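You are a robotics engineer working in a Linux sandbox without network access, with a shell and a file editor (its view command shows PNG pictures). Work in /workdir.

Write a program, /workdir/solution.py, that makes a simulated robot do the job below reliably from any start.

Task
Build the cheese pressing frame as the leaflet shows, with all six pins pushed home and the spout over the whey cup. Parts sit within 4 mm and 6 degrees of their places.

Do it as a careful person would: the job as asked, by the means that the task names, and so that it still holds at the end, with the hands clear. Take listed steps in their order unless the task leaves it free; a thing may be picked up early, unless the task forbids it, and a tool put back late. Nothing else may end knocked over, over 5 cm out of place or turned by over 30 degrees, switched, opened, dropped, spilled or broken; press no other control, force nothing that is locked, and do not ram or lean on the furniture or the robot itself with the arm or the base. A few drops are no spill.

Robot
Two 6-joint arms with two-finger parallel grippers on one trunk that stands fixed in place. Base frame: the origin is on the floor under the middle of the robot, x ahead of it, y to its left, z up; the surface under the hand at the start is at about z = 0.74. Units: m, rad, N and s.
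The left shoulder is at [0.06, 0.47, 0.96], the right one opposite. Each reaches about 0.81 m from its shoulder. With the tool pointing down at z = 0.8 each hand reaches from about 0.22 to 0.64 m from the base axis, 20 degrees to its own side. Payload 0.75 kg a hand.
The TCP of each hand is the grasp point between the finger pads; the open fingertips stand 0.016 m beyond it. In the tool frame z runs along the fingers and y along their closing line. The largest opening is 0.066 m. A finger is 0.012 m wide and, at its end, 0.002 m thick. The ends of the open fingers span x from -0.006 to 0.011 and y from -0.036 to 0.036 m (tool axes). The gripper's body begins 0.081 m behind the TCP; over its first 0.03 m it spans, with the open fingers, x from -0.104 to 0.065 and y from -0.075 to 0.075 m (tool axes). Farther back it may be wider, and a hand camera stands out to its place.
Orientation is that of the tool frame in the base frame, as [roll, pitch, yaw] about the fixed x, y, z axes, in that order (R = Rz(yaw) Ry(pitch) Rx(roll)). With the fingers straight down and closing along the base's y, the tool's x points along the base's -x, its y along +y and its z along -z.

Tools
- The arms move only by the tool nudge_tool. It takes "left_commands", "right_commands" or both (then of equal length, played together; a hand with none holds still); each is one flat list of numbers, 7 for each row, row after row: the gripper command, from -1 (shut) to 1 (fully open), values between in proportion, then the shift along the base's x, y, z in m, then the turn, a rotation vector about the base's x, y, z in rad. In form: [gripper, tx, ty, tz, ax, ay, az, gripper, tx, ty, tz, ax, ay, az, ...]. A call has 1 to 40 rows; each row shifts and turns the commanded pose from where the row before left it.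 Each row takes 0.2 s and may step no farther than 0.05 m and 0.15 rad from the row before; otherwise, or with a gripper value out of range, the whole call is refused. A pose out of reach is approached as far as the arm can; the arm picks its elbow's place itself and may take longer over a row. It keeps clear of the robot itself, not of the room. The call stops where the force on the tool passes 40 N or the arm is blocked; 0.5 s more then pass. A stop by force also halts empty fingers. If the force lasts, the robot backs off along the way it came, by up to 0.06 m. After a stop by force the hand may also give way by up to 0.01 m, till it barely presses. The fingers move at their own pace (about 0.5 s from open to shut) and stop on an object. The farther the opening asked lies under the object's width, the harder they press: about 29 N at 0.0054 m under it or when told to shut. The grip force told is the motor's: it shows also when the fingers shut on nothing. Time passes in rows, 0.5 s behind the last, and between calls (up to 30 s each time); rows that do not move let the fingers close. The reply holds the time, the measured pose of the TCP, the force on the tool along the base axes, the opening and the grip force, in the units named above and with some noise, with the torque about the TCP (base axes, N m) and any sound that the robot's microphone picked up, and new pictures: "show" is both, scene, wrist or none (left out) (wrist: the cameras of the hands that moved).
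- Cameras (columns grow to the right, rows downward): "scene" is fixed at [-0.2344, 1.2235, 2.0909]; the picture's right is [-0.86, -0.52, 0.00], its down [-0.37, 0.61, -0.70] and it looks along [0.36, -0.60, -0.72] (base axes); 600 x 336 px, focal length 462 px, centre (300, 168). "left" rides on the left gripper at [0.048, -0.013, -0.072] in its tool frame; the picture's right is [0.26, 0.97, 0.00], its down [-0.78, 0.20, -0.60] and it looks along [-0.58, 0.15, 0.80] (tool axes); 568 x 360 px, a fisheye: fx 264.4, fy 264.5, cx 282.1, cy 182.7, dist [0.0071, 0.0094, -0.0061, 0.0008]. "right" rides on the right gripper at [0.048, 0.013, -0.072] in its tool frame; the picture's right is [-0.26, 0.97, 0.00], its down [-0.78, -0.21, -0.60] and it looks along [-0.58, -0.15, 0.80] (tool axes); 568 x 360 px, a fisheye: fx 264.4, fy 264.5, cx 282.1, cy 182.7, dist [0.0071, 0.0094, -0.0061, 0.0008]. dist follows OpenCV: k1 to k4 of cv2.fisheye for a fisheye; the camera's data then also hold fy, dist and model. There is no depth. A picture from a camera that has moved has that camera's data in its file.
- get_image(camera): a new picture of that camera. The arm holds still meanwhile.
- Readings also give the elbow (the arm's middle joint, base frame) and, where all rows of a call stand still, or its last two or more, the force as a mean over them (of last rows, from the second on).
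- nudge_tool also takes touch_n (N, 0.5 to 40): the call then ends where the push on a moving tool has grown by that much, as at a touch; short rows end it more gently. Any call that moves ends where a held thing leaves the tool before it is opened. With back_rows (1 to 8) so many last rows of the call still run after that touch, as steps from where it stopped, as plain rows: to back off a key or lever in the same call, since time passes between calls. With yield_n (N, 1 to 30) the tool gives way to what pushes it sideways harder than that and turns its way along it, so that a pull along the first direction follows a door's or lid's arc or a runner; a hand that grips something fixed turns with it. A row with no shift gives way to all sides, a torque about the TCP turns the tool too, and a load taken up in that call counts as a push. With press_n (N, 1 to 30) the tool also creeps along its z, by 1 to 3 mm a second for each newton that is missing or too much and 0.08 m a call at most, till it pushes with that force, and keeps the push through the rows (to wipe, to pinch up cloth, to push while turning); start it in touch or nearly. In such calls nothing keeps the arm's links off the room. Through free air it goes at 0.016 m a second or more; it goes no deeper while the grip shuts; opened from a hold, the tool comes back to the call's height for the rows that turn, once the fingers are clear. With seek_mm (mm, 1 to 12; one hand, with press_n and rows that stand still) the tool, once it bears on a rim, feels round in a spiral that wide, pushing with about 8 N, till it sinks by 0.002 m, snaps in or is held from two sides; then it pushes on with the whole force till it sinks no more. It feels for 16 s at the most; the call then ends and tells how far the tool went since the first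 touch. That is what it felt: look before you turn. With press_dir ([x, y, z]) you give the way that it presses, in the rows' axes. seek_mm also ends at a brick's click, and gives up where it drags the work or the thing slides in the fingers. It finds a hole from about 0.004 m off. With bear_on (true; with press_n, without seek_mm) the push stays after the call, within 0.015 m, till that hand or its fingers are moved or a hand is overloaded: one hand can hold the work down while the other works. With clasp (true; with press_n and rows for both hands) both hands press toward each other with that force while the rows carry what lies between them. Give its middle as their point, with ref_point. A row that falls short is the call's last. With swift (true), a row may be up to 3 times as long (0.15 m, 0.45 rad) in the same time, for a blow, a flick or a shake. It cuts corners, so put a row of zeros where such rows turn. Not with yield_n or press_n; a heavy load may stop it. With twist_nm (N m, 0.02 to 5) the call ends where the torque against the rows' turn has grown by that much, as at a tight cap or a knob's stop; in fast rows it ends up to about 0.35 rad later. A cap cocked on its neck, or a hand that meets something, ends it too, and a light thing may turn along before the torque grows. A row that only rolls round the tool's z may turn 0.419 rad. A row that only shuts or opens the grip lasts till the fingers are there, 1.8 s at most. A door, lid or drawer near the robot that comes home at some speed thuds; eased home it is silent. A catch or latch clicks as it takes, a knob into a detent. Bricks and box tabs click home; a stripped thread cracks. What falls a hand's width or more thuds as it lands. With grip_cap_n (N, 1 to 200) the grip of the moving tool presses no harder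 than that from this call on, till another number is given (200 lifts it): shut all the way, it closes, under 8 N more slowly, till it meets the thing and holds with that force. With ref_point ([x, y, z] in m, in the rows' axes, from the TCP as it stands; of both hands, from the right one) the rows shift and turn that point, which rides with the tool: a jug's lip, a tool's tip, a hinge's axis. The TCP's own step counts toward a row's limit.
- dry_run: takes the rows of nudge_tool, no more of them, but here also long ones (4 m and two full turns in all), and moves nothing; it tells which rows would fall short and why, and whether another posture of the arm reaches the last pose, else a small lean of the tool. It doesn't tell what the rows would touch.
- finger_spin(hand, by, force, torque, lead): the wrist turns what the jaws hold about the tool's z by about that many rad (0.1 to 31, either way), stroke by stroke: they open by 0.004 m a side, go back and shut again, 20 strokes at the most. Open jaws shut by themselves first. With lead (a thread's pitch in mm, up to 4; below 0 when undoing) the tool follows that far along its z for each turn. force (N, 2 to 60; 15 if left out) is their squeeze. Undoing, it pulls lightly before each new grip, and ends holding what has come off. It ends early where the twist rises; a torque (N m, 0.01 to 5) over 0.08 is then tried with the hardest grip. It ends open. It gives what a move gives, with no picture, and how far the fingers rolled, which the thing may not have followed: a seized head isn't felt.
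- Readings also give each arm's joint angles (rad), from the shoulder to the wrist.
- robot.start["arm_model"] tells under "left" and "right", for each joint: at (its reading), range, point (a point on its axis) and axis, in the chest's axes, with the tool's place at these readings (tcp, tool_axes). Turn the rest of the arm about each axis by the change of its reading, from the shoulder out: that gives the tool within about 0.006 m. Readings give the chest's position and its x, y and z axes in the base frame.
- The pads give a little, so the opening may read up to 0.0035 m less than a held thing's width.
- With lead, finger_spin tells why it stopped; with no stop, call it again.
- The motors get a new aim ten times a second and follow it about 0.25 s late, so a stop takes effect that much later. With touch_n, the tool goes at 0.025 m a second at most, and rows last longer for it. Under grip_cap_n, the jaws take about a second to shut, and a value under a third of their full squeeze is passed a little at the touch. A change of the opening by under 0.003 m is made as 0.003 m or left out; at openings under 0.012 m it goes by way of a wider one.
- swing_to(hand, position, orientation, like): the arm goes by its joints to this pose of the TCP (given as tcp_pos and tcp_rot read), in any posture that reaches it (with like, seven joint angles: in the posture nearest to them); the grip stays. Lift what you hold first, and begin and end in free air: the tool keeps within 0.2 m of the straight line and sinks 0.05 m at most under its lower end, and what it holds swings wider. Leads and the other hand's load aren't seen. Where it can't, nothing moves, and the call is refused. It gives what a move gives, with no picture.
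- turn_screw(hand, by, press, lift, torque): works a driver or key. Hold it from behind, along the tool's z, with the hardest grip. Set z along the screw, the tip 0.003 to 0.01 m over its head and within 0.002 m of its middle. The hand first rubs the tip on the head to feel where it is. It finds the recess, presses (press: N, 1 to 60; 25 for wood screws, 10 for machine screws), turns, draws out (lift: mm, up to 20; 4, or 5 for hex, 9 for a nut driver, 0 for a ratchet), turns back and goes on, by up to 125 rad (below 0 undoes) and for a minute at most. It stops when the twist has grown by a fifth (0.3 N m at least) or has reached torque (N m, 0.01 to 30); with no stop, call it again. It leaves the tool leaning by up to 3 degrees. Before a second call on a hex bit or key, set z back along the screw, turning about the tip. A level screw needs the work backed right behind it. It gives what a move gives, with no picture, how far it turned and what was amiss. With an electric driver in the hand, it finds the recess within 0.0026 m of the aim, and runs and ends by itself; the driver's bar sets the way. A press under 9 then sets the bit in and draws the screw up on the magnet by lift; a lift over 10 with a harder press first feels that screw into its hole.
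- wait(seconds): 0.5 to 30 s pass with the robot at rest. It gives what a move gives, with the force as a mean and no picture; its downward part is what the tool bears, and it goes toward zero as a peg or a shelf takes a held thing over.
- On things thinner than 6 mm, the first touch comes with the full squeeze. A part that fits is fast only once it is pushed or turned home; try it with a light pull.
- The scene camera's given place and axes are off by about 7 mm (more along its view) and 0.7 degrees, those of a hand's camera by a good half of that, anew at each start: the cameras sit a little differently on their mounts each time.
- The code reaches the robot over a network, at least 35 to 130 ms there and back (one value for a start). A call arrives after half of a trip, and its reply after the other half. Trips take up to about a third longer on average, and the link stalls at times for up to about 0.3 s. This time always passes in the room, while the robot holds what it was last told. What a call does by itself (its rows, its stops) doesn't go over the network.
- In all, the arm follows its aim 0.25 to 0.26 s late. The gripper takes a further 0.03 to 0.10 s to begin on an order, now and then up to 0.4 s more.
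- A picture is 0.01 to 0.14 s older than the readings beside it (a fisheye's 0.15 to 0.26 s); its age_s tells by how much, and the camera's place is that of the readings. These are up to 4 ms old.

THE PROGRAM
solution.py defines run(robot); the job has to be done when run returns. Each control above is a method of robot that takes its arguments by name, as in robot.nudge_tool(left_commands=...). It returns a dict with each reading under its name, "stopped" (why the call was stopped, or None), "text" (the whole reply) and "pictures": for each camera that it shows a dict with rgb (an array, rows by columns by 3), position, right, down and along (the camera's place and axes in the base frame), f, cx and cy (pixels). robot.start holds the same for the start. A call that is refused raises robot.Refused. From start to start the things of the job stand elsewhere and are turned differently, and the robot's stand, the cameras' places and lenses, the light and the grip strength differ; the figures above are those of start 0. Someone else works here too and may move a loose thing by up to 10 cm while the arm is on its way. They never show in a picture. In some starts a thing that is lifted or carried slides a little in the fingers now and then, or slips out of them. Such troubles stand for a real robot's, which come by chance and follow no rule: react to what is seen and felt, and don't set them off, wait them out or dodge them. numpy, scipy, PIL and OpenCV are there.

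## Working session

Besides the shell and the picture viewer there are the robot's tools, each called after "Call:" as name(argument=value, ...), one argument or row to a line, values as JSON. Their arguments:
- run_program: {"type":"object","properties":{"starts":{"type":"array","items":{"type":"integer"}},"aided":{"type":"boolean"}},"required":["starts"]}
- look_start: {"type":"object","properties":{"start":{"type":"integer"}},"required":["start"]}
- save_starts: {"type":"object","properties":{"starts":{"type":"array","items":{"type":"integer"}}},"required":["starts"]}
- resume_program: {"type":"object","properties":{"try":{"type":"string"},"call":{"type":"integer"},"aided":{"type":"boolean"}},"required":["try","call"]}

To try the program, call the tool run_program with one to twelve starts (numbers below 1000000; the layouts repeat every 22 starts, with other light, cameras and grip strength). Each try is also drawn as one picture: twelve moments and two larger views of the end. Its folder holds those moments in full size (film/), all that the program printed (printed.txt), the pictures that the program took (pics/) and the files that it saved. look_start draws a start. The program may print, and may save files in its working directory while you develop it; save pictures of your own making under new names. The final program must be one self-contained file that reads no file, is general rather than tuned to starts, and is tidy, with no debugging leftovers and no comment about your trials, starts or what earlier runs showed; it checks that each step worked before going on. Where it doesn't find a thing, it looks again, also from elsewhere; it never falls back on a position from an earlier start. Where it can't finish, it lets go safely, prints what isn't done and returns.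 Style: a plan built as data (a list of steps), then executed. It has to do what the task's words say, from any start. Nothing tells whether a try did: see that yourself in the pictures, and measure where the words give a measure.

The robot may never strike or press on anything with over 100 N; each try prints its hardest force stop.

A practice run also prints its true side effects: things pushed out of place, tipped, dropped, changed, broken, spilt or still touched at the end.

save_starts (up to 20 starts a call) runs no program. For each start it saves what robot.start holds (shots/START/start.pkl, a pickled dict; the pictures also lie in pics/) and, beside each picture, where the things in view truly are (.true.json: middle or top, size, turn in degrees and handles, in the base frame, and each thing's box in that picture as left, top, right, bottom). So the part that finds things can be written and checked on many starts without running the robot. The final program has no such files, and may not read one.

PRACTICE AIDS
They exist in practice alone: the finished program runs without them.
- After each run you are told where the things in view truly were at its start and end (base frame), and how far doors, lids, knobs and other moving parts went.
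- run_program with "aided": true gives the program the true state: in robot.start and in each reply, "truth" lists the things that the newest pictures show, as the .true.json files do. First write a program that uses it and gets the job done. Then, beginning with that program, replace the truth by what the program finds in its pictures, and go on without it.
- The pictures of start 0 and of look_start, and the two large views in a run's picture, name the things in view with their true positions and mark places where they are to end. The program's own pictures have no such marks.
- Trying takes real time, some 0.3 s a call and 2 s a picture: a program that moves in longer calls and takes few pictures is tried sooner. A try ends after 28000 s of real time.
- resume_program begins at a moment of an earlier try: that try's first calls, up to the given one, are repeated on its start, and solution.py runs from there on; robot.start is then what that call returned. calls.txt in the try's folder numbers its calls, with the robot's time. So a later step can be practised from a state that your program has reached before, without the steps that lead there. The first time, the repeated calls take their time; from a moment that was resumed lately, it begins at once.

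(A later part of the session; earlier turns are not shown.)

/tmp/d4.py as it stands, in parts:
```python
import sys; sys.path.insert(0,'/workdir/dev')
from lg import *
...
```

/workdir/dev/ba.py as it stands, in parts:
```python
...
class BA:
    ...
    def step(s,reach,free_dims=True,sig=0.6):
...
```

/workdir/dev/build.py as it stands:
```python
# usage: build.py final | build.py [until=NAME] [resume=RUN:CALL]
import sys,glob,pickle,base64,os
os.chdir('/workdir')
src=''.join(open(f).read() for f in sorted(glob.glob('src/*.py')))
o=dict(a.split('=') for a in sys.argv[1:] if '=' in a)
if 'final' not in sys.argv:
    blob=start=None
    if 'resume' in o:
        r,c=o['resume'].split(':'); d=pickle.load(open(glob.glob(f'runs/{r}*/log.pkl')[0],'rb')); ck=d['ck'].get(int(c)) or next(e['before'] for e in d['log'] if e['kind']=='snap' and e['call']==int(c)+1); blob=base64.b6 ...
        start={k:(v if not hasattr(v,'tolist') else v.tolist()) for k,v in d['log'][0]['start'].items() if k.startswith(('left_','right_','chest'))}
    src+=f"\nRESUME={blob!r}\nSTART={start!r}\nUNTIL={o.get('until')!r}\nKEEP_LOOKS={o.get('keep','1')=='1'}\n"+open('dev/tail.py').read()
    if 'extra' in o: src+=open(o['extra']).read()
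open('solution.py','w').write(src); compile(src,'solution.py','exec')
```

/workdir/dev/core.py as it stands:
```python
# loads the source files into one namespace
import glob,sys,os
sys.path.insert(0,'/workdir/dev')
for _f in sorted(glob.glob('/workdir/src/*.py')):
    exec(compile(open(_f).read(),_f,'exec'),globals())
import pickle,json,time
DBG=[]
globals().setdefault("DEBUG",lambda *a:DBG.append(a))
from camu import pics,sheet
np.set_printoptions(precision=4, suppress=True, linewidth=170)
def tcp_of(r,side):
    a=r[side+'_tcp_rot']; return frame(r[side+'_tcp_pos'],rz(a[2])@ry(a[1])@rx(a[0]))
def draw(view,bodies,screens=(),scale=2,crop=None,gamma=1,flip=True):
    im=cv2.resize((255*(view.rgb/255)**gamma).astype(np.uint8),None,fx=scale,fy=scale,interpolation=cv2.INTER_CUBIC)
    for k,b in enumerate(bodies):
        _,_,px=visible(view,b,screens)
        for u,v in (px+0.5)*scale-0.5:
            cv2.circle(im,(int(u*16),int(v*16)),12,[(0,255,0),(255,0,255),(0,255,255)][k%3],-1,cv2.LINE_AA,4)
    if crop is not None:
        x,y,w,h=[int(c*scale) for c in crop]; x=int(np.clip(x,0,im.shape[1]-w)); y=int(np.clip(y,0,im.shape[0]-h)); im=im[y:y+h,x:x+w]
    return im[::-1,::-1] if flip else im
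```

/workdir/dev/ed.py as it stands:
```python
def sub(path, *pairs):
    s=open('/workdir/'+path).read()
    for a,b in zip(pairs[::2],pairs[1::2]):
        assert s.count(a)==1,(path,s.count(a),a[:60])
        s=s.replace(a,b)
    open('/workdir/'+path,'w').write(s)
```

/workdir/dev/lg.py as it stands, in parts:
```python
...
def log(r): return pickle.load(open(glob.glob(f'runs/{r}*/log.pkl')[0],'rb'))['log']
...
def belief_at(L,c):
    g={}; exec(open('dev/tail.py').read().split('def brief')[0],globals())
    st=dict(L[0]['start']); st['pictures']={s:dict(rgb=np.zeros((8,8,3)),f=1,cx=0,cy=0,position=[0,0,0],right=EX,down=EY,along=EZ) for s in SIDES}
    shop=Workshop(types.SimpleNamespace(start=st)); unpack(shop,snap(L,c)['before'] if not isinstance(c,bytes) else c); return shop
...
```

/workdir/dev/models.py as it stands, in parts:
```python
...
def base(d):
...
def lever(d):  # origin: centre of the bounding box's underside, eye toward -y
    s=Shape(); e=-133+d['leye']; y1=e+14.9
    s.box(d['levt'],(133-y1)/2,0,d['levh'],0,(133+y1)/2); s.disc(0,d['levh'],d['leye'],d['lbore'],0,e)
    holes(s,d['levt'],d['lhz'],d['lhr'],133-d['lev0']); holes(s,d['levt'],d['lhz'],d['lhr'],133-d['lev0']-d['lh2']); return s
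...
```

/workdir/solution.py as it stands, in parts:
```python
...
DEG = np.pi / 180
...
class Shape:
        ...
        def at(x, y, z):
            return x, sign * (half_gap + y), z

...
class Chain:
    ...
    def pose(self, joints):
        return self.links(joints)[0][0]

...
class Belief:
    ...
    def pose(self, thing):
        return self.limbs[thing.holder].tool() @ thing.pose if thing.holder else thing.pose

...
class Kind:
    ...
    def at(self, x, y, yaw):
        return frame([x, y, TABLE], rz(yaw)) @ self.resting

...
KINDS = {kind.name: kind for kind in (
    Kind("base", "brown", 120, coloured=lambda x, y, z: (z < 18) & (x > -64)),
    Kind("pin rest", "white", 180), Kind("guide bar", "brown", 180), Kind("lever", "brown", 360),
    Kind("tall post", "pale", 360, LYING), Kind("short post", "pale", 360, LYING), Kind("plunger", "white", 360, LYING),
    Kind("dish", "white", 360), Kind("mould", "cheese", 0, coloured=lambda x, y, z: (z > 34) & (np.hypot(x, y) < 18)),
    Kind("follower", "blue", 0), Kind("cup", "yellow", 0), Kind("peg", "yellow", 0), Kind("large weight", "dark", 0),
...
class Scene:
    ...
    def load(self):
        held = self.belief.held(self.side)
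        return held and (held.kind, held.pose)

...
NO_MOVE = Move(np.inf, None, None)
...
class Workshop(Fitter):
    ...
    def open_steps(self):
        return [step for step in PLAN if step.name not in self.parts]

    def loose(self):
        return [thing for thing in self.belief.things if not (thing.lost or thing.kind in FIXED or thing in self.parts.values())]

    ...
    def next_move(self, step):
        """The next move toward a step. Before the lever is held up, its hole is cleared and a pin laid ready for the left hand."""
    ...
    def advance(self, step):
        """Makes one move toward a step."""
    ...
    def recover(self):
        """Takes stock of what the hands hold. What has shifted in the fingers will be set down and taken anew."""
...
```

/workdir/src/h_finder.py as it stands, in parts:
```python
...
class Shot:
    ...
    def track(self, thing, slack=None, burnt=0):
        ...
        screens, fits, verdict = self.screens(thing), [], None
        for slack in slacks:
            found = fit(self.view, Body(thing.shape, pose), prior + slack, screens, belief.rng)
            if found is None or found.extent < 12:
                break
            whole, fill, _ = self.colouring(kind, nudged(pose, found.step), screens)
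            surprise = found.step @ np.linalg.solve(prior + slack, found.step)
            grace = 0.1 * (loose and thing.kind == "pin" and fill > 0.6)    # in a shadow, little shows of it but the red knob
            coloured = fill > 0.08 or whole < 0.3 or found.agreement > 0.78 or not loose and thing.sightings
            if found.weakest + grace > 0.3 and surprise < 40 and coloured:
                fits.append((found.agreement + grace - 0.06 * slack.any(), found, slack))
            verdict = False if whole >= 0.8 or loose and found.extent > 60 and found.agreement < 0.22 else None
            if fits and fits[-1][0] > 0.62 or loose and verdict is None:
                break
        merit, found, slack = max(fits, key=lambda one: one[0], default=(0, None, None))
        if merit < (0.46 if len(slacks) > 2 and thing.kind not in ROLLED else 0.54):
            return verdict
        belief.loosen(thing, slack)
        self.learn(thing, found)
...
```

View /workdir/v/a.png

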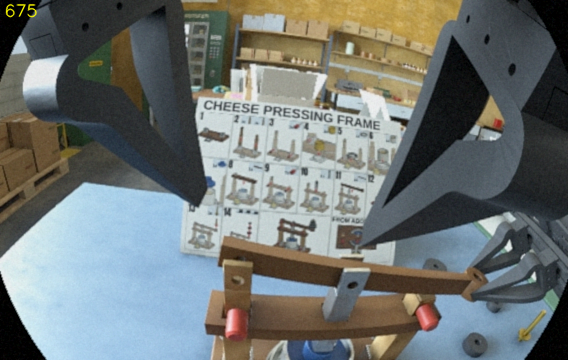

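```bash
cd /workdir; cat > /tmp/e.py <<'E'
import sys; sys.path.insert(0,'/workdir/dev')
from ed import sub
sub('src/h_finder.py',
'''            coloured = fill > 0.08 or whole < 0.3 or found.agreement > 0.78 or not loose and thing.sightings
            if found.weakest + grace > 0.3 and surprise < 40 and coloured:
''','''            coloured = fill > 0.08 or whole < 0.3 or not loose if thing.sightings else fill > 0.25
            if found.weakest + grace > 0.3 and surprise < 40 and (coloured or found.agreement > 0.78):
''')
E
python /tmp/e.py; ls -l --time-style=full-iso runs/082_*/solution.py runs/082_*/printed.txt runs/082_*/film.png | awk '{print $7,$9}' | cut -c1-8,19-; cd dev; timeout 100 python /tmp/d4.py 081_start126 081_start102 | grep -i "empty"; python - <<'E'
import cv2,glob,numpy as np
ims=[]
for s in (217,209,212,215,203,214,199,205):
    im=cv2.imread(f'/workdir/runs/082_start{s}/film.png')[620:980,:640]; F=sorted(glob.glob(f'/workdir/runs/082_start{s}/pics/*.png'),key=lambda f:int(f.split('/')[-1].split('_')[0]))
    ims.append([F[-7],F[-5],F[-3]])
rows=[np.hstack([cv2.resize(cv2.imread(f)[::-1,::-1],(340,216),interpolation=cv2.INTER_AREA) for f in a[:2]]) for a in ims]
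for r,s in zip(rows,(217,209,212,215,203,214,199,205)): cv2.putText(r,str(s),(3,16),0,.6,(0,255,255),2)
cv2.imwrite('/workdir/v/a.png',np.vstack([np.hstack(rows[i:i+2]) for i in range(0,8,2)]))
E
cat ../src/l_motion.py | sed -n 1,150p
```

```text
00:00:00 runs/082_start199/film.png
08:14:12 runs/082_start199/printed.txt
07:40:52 runs/082_start199/solution.py
00:00:00 runs/082_start203/film.png
07:50:49 runs/082_start203/printed.txt
07:41:07 runs/082_start203/solution.py
00:00:00 runs/082_start205/film.png
07:40:53 runs/082_start205/printed.txt
07:40:53 runs/082_start205/solution.py
00:00:00 runs/082_start207/film.png
09:31:55 runs/082_start207/printed.txt
07:40:53 runs/082_start207/solution.py
00:00:00 runs/082_start209/film.png
07:52:32 runs/082_start209/printed.txt
07:41:07 runs/082_start209/solution.py
00:00:00 runs/082_start212/film.png
07:53:01 runs/082_start212/printed.txt
07:41:22 runs/082_start212/solution.py
00:00:00 runs/082_start214/film.png
07:41:08 runs/082_start214/printed.txt
07:41:08 runs/082_start214/solution.py
00:00:00 runs/082_start215/film.png
08:22:22 runs/082_start215/printed.txt
07:41:08 runs/082_start215/solution.py
00:00:00 runs/082_start217/film.png
08:05:42 runs/082_start217/printed.txt
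07:41:22 runs/082_start217/solution.py
00:00:00 runs/082_start220/film.png
07:54:04 runs/082_start220/printed.txt
07:40:53 runs/082_start220/solution.py
empty 12
empty 17


# ---------------------------------------------------------------- moving a hand

class Setback(Exception):
    """Something has not gone as planned. The belief tells where things stand, and the step is planned anew."""


class Hand:
    """Moves one arm to true poses. A joint stands still while its aim is within a band round it, which the rows make up for."""

    STIFFNESS = np.array([50, 240, 220, 55, 40, 10])
    PLAY = np.array([2.6, 5.0, 7.8, 2.2, 3.2, 2.3]) * 1e-3
    PLAY_BY_REACH = np.array([0, 21, 3, 0, 0, 0]) * 1e-3
    SAG_BY_REACH = np.array([0, 37, 28, 46, 16, 0]) * 1e-3
    RUN_UP = np.array([5, 14, 12]) * 1e-3

    def __init__(self, robot, belief, side):
        self.robot, self.belief, self.side, self.limb = robot, belief, side, belief.limbs[side]
        self.bias, self.play, self.ways, self.opening, self.parked = np.zeros(6), self.PLAY, np.zeros(6), MAX_GAP, False
        self.aim, self.vague = self.band(self.limb.joints)[0], False
        self.wary = False       # after a stop, the next journey is a slow one

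    def band(self, joints):
        """The middle and the half width of the aims at which the joints stay where they are."""
        reach = self.limb.chain.jacobian(joints)[2]
        return joints + self.bias + self.SAG_BY_REACH * reach, self.play + self.PLAY_BY_REACH * np.abs(reach)

    def call(self, rows, **options):
        """Sends rows of steps, and takes in the readings."""
        order = 2 * self.opening / MAX_GAP - 1
        commands = [float(value) for row in rows for value in (order, *row)]
        reply = self.robot.nudge_tool(**{self.side + "_commands": commands}, **options)
        self.belief.read(reply)
        self.parked = False
        if reply["stopped"]:
            self.aim, self.bias = self.limb.joints.copy(), np.zeros(6)
        return reply

    def drive(self, rows, ways=None):
        """Runs rows to their end. Told which way each joint was driven through free air, it checks where they have got to."""
        rows, start, before = rows + [np.zeros(6)], self.limb.joints, self.ways
        self.ways = np.zeros(6)
        for first in range(0, len(rows), 40):
            stopped = self.wary = self.call(rows[first:first + 40])["stopped"]
            if stopped:
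                raise Setback(f"the {self.side} arm was stopped: {stopped}")
        if ways is not None:
            self.settle(ways, before, self.limb.joints - start)

    def settle(self, ways, before, change):
        """Finds the bands anew. What stays the same from place to place is an error of the aim itself."""
        middle, play = self.band(self.limb.joints)
        slack, far, self.vague = self.aim - middle, min(np.abs(change).max() / 0.6 + self.vague, 1), False
        error = slack - np.where(ways == 0, np.clip(slack, -play, play), ways * play)
        if np.linalg.norm(self.limb.chain.jacobian(self.limb.joints)[:3] @ error) > (9 + 30 * far) * MM:
            self.relax()
            self.aim = self.band(self.limb.joints)[0]
            raise Setback(f"the {self.side} arm was held up")
        self.ways = np.where(ways * change > 1e-3, ways, 0)
        widening = 0.06 * (self.ways * before < 0) * (far < 0.17) * np.clip(error * ways, -self.PLAY, self.PLAY)
        bias = self.bias + error - widening * ways
        self.bias, self.play = np.clip(bias * (1 - 0.45 * far), -0.035, 0.035), self.play + widening
        self.aim = self.aim + self.bias - bias

    def rows_to(self, aim):
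        step = step_to(self.limb.chain.pose(self.aim), self.limb.chain.pose(aim))
        count = int(max(np.linalg.norm(step[:3]) / 0.048, np.linalg.norm(step[3:]) / 0.145)) + 1
        self.aim = aim
        return [step / count] * count

    def follow(self, path):
        """Runs through rows of joint readings."""
        at, rows, ways = self.limb.joints, [], np.zeros(6)
        for joints in path:
            change = np.where(np.abs(joints - at) > 0.4e-3, joints - at, 0)
            at, ways = at + change, np.where(change == 0, ways, np.sign(change))
            middle, play = self.band(at)
            rows += self.rows_to(middle + ways * play)
        self.drive(rows, ways)

    def relax(self):
        """Stops pushing."""
        self.drive(self.rows_to(self.band(self.limb.joints)[0]))

    def travel(self, goal, exact=False):
        """Goes to true joint angles by a free route. To be exact, it takes stock shortly before the end."""
        limb, scene = self.limb, Scene(self.belief, self.side)
        corners = scene.route(goal, limb.gap)
        if corners is None and np.minimum(*scene.room(limb.joints + limb.offsets, limb.gap, scene.load())) < 8 * MM:
            self.escape()
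            corners = scene.route(goal, limb.gap)
        if corners is None:
            raise Setback(f"the {self.side} arm has no free route")
        path = []
        for start, end in zip(corners, corners[1:]):
            span = np.linalg.norm((end - start) * (0.55, 0.55, 0.45, 0.2, 0.25, 0.2))
            shares = np.linspace(0, 1, int(span / (0.004 if self.wary else 0.026)) + 3)[1:, None]
            shares = 0.5 * shares + 0.25 * (1 - np.cos(np.pi * shares))
            path += [*(start + shares * (end - start)), end]
        path = np.array(path) - limb.offsets
        for leg in np.split(path, [-6] if len(path) > 14 and exact else []):
            self.follow(leg)

    def travel_to(self, tool):
        self.travel(self.limb.chain.solve(tool)[0], True)

    def check_reach(self, joints):
        if not np.isfinite(self.limb.chain.strain(joints, 0.016)).all():
            raise Setback(f"the {self.side} arm cannot reach")

    def glide(self, goal, stride=6 * MM):
        """Goes straight to a true pose."""
        limb, start = self.limb, self.limb.tool()
        step = step_to(start, goal)
        count = int(max(np.linalg.norm(step[:3]), 0.2 * np.linalg.norm(step[3:])) / stride) + 1
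        path = limb.chain.solve(np.array([nudged(start, step * share) for share in np.arange(count + 1) / count]))
        path = limb.joints + path[1:] - path[0]
        self.check_reach(path[count // 2:])
        self.follow([limb.joints + np.clip(path[0] - limb.joints, -0.5e-3, 0.5e-3), *path])

    def escape(self):
        """Gets out of a tight place."""
        goal = Scene(self.belief, self.side).way_out(self.limb.gap)
        if goal is None:
            raise Setback(f"the {self.side} hand has no way out")
        self.glide(goal)

    def pull_in(self):
        """Slides a held part over the table toward the shoulder, as far as there is room. Returns whether there was any."""
        limb, scene, tool = self.limb, Scene(self.belief, self.side), self.limb.tool()
        inward = unit((limb.chain.shoulder - tool[:3, 3]) * (1, 1, 0))
        shifts = (rz(np.array([0, 20, -20, 40, -40]) * DEG) @ inward)[:, None] * np.arange(8, 90, 8)[:, None] * MM
        strain, joints = strains(limb, np.array([[shifted(tool, shift) for shift in lane] for lane in shifts]))
        room = scene.room(joints.reshape(-1, 6), limb.gap, scene.load())[1].reshape(strain.shape)
        gain = np.logical_and.accumulate(np.isfinite(strain) & (joints[..., 4] > 0.22) & (room > 3 * MM), 1) * (shifts @ inward)
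        if gain.max() > 10 * MM:
            self.glide(shifted(tool, shifts.reshape(-1, 3)[gain.argmax()]), 2 * MM)
        return gain.max() > 10 * MM

    def sink(self):
        """Goes straight down for as long as there is room."""
        scene, poses = Scene(self.belief, self.side), [shifted(self.limb.tool(), -drop * EZ) for drop in np.arange(0, 0.5, 3 * MM)]
        room = np.minimum(*scene.room(self.limb.chain.solve(poses), self.limb.gap, scene.load()))
        self.glide(poses[np.argmax(room < 0)])

    def back_off(self, distance):
        """Draws the hand back along its fingers if it can, and else by another way."""
        try:
            self.glide(backed(self.limb.tool(), distance))
```

View /workdir/v/a.png

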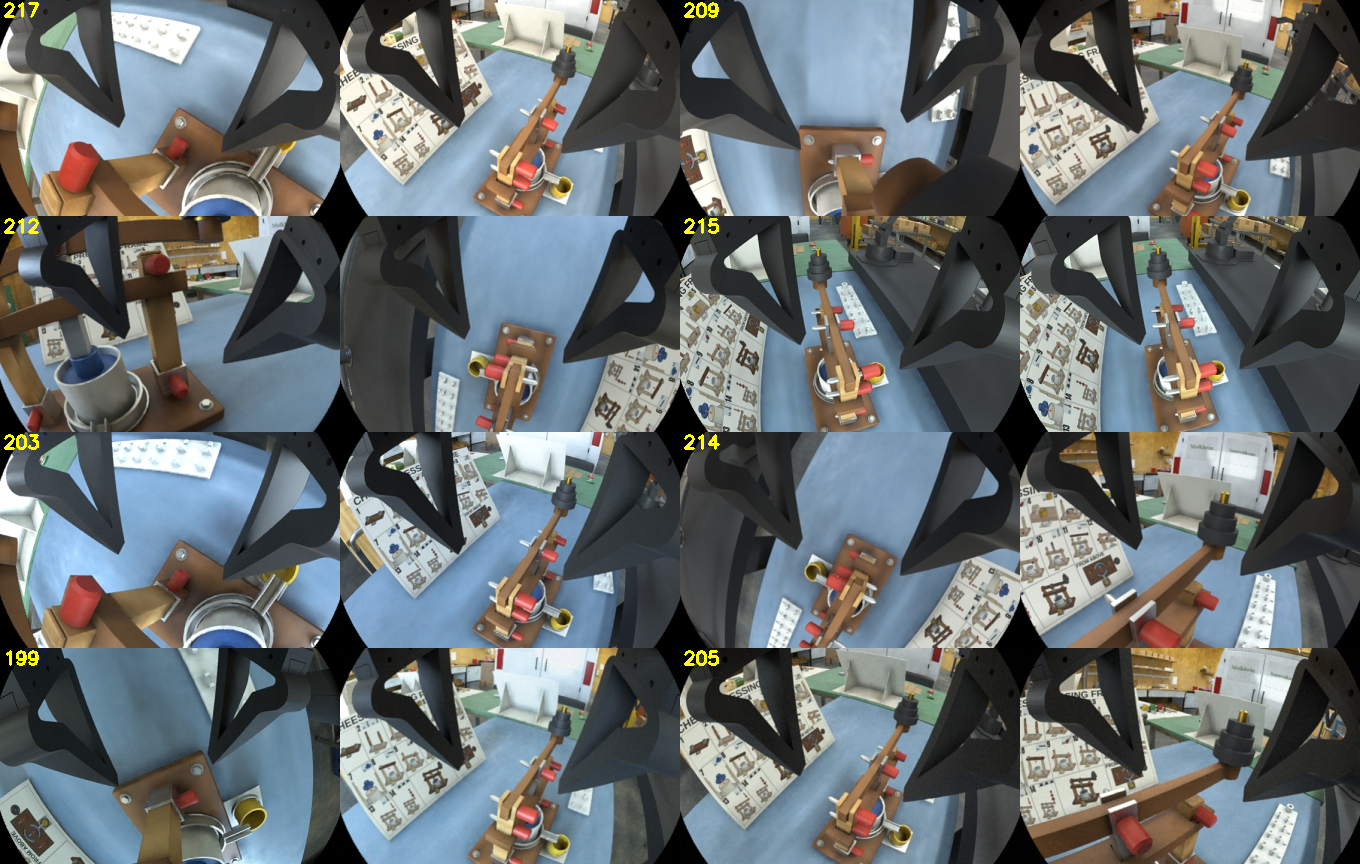

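```bash
cd /workdir/dev; cat > /tmp/d5.py <<'E'
import sys; sys.path.insert(0,'/workdir/dev')
from lg import *
d=pickle.load(open(glob.glob('runs/081_start126/log.pkl')[0],'rb')); L=d['log'][:1]; ck=d['ck']
# recover() keeps every fitted part at every checkpoint
for c in sorted(ck):
    shop=belief_at(L,ck[c]); before=set(shop.parts)
    for h in shop.hands.values(): h.jaws=lambda *a,**k:None
    shop.recover()
    if before!=set(shop.parts): print('DROPPED',c,before-set(shop.parts))
# a lever that has fallen behind the frame
shop=belief_at(L,ck[637]); lever=shop.parts['lever']; base=shop.parts['base'].pose[:3,3]; print(base)
lever.pose=KINDS['lever'].at(base[0]+.18,base[1]+.02,15*DEG); lever.fitted=False; lever.fallen=True; shop.recover(); step=shop.open_steps()[0]; print(step.name)
for i in range(4):
    m=shop.next_move(step); print(round(m.cost,1),m.thing and m.thing.kind,m.pick and m.pick.side,m.spot and m.spot.pose[:2,3])
    if not m.spot: break
    m.thing.pose=m.spot.pose
# advance() with nothing to be done, and with a lost pin
shop=belief_at(L,ck[660]); step=shop.open_steps()[0]; calls=[]
shop.inspect=lambda *a,**k:(calls.append(a[0]),{})[1]; shop.next_move=lambda s:NO_MOVE
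pin=[t for t in shop.loose() if t.kind=='pin'][0]; pin.lost=pin.fallen=True; p0=pin.pose.copy()
try: shop.advance(step)
except Setback as e: print(step.name,e,calls,pin.lost,pin.fitted,np.allclose(p0,pin.pose))
E
timeout 200 python /tmp/d5.py; cd ..; python dev/build.py final; awk 'length>140' solution.py; diff /tmp/final_082.py solution.py | grep -c '^[<>]'
```

```text
[0.5 0.2 0.7]
lever
0.1 lever left None
pivot pin there is no way to bring the pin ['right', 'right', 'right', 'right', 'right', 'left', 'left', 'left', 'left', 'left', 'left', 'right'] True False True
58
```

```bash
cd /workdir; ls runs | tail -3; cat src/*.py | cmp - solution.py && echo "solution.py is the final build"; diff /tmp/final_082.py solution.py
```

```text
082_start215
082_start217
082_start220
solution.py is the final build
1328c1328,1329
<             if found.weakest + grace > 0.3 and surprise < 40 and (fill > 0.08 or whole < 0.3 or found.agreement > 0.78 or not loose):
---
>             coloured = fill > 0.08 or whole < 0.3 or not loose if thing.sightings else fill > 0.25
>             if found.weakest + grace > 0.3 and surprise < 40 and (coloured or found.agreement > 0.78):
1821,1822c1822,1823
< def free_spots(belief, thing, count):
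<     """Random poses in which the part would lie on the bare table clear of all others, and the room round each."""
---
> def free_spots(belief, thing, without, count):
>     """Random poses in which the part would lie on the bare table clear of all but some others, and the room round each."""
1826c1827
<                                   if other is not thing and not other.lost and not other.holder]:
---
>                                   if other not in (thing, *without) and not other.lost and not other.holder]:
1878c1879,1880
<         self.belief, self.thing, self.kind, self.berth = belief, thing, thing.kind, berth or Berth(thing.pose)
---
>         self.belief, self.thing, self.kind, self.without = belief, thing, thing.kind, without
>         self.berth = berth or Berth(thing.pose)
1937c1939
<         poses, room = free_spots(self.belief, self.thing, 12000)
---
>         poses, room = free_spots(self.belief, self.thing, self.without, 12000)
2587c2589
<             if len(thing.misses) > 1:
---
>             if len(thing.misses) % 3 == 2:
2891a2894,2911
>     def find_in_hole(self, pin, step):
>         """Looks whether a lost pin has stayed behind in a step's hole."""
>         mate, supposed, tried = self.parts[step.mouths[0].mate], pin.pose, []
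>         hand, axes = self.hands[self.nearer(self.seat(step).pose[:3, 3])], np.column_stack([*across(step.way), step.way])
>         doubt, slack = (spread(np.array(wide) * MM, tilt * DEG, axes) for wide, tilt in (((0.6, 0.6, 2), 1.5), ((1, 1, 7), 4)))
>         for count, height in itertools.product((0, 1), np.array([17, 5, 28]) * MM):
>             pose, (side, axis, within) = self.seat(step, height).pose @ SAG, self.outlook(hand, pin, count)
>             self.belief.tie(pin, mate, pose, doubt)
>             pin.lost, pin.fitted, pin.sightings = False, True, 0
>             try:
>                 seen = self.inspect(side, pose[:3, 3], 0.18, within, None, axis, slacks={pin: slack})
>             finally:
>                 pin.lost, pin.fitted = True, False
>             if seen.get(pin) and self.engaged(pin, step):
>                 pin.lost, pin.fitted, pin.fallen = False, True, False
>                 return
>         pin.pose = supposed
> 
2928a2949
>     MIDDLE = Body(SHAPES["dish"], frame([0.4, 0, TABLE]))       # both arms reach it
2995a3017,3022
>     def make_room(self, step):
>         """A move that clears the middle of the table, where parts are passed from one arm to the other."""
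>         things = [thing for thing in self.neighbours([self.MIDDLE], 0.14) if thing.kind != step.kind]
>         moves = (self.clearing(thing, shunned=[self.MIDDLE]) for thing in things)
>         return next((move for move in moves if move.pick), NO_MOVE)
> 
3019c3046,3047
<         return self.unblocked(lambda without: self.plan(step, without, ghosts), bodies + [Body(SHAPES[step.kind], self.seat(step).pose)])
---
>         move = self.unblocked(lambda without: self.plan(step, without, ghosts), bodies + [Body(SHAPES[step.kind], self.seat(step).pose)])
>         return move if move.pick or not bodies or any(map(self.belief.held, SIDES)) else self.make_room(step)
3024a3053,3054
>         if step.kind == "pin" and self.belief.dropped("pin"):
>             self.find_in_hole(next(thing for thing in self.belief.things if thing.kind == "pin" and thing.lost), step)
3039c3069,3071
<         move = self.next_move(step) if not carried or carried.kind == step.kind else NO_MOVE
---
>         lever = self.parts["lever"] if step.helped else None
>         useless = carried and (carried.kind != step.kind or lever and lever.misses)
>         move = NO_MOVE if useless else self.next_move(step)
3042d3073
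<         lever = self.parts["lever"] if step.helped else None
3047a3079,3081
>             elif not carried:
>                 for thing in [thing for thing in self.loose() if thing.kind == step.kind][:2]:
>                     self.study(thing.shape, thing.pose)
3079c3113
<         """Takes stock of what the hands hold. What has shifted in the fingers will be set down and taken anew."""
---
>         """Takes stock of the parts. What has shifted in the fingers will be set down and taken anew, and what has come off refitted."""
3089d3122
<                     self.parts = {name: part for name, part in self.parts.items() if part is not thing}
3091a3125
>         self.parts = {name: part for name, part in self.parts.items() if part.fitted or part.holder or part.kind == "base"}
```

```bash
cd /workdir; cat > /tmp/e.py <<'E'
import sys; sys.path.insert(0,'/workdir/dev')
from ed import sub
sub('src/o_fitter.py','mate, supposed, tried = self.parts[step.mouths[0].mate], pin.pose, []','mate, supposed = self.parts[step.mouths[0].mate], pin.pose')
sub('src/h_finder.py','coloured = fill > 0.08 or whole < 0.3 or not loose if thing.sightings else fill > 0.25','coloured = (fill > 0.08 or whole < 0.3 or not loose) if thing.sightings else fill > 0.25')
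E
python /tmp/e.py; python dev/build.py final; python -c "import solution; print(solution.run)"; (cd dev; timeout 100 python /tmp/d5.py | tail -1); cp solution.py /tmp/final_083.py
```

```text
<function run at 0x7f03773480e0>
pivot pin there is no way to bring the pin ['right', 'right', 'right', 'right', 'right', 'left', 'left', 'left', 'left', 'left', 'left', 'right'] True False True
```

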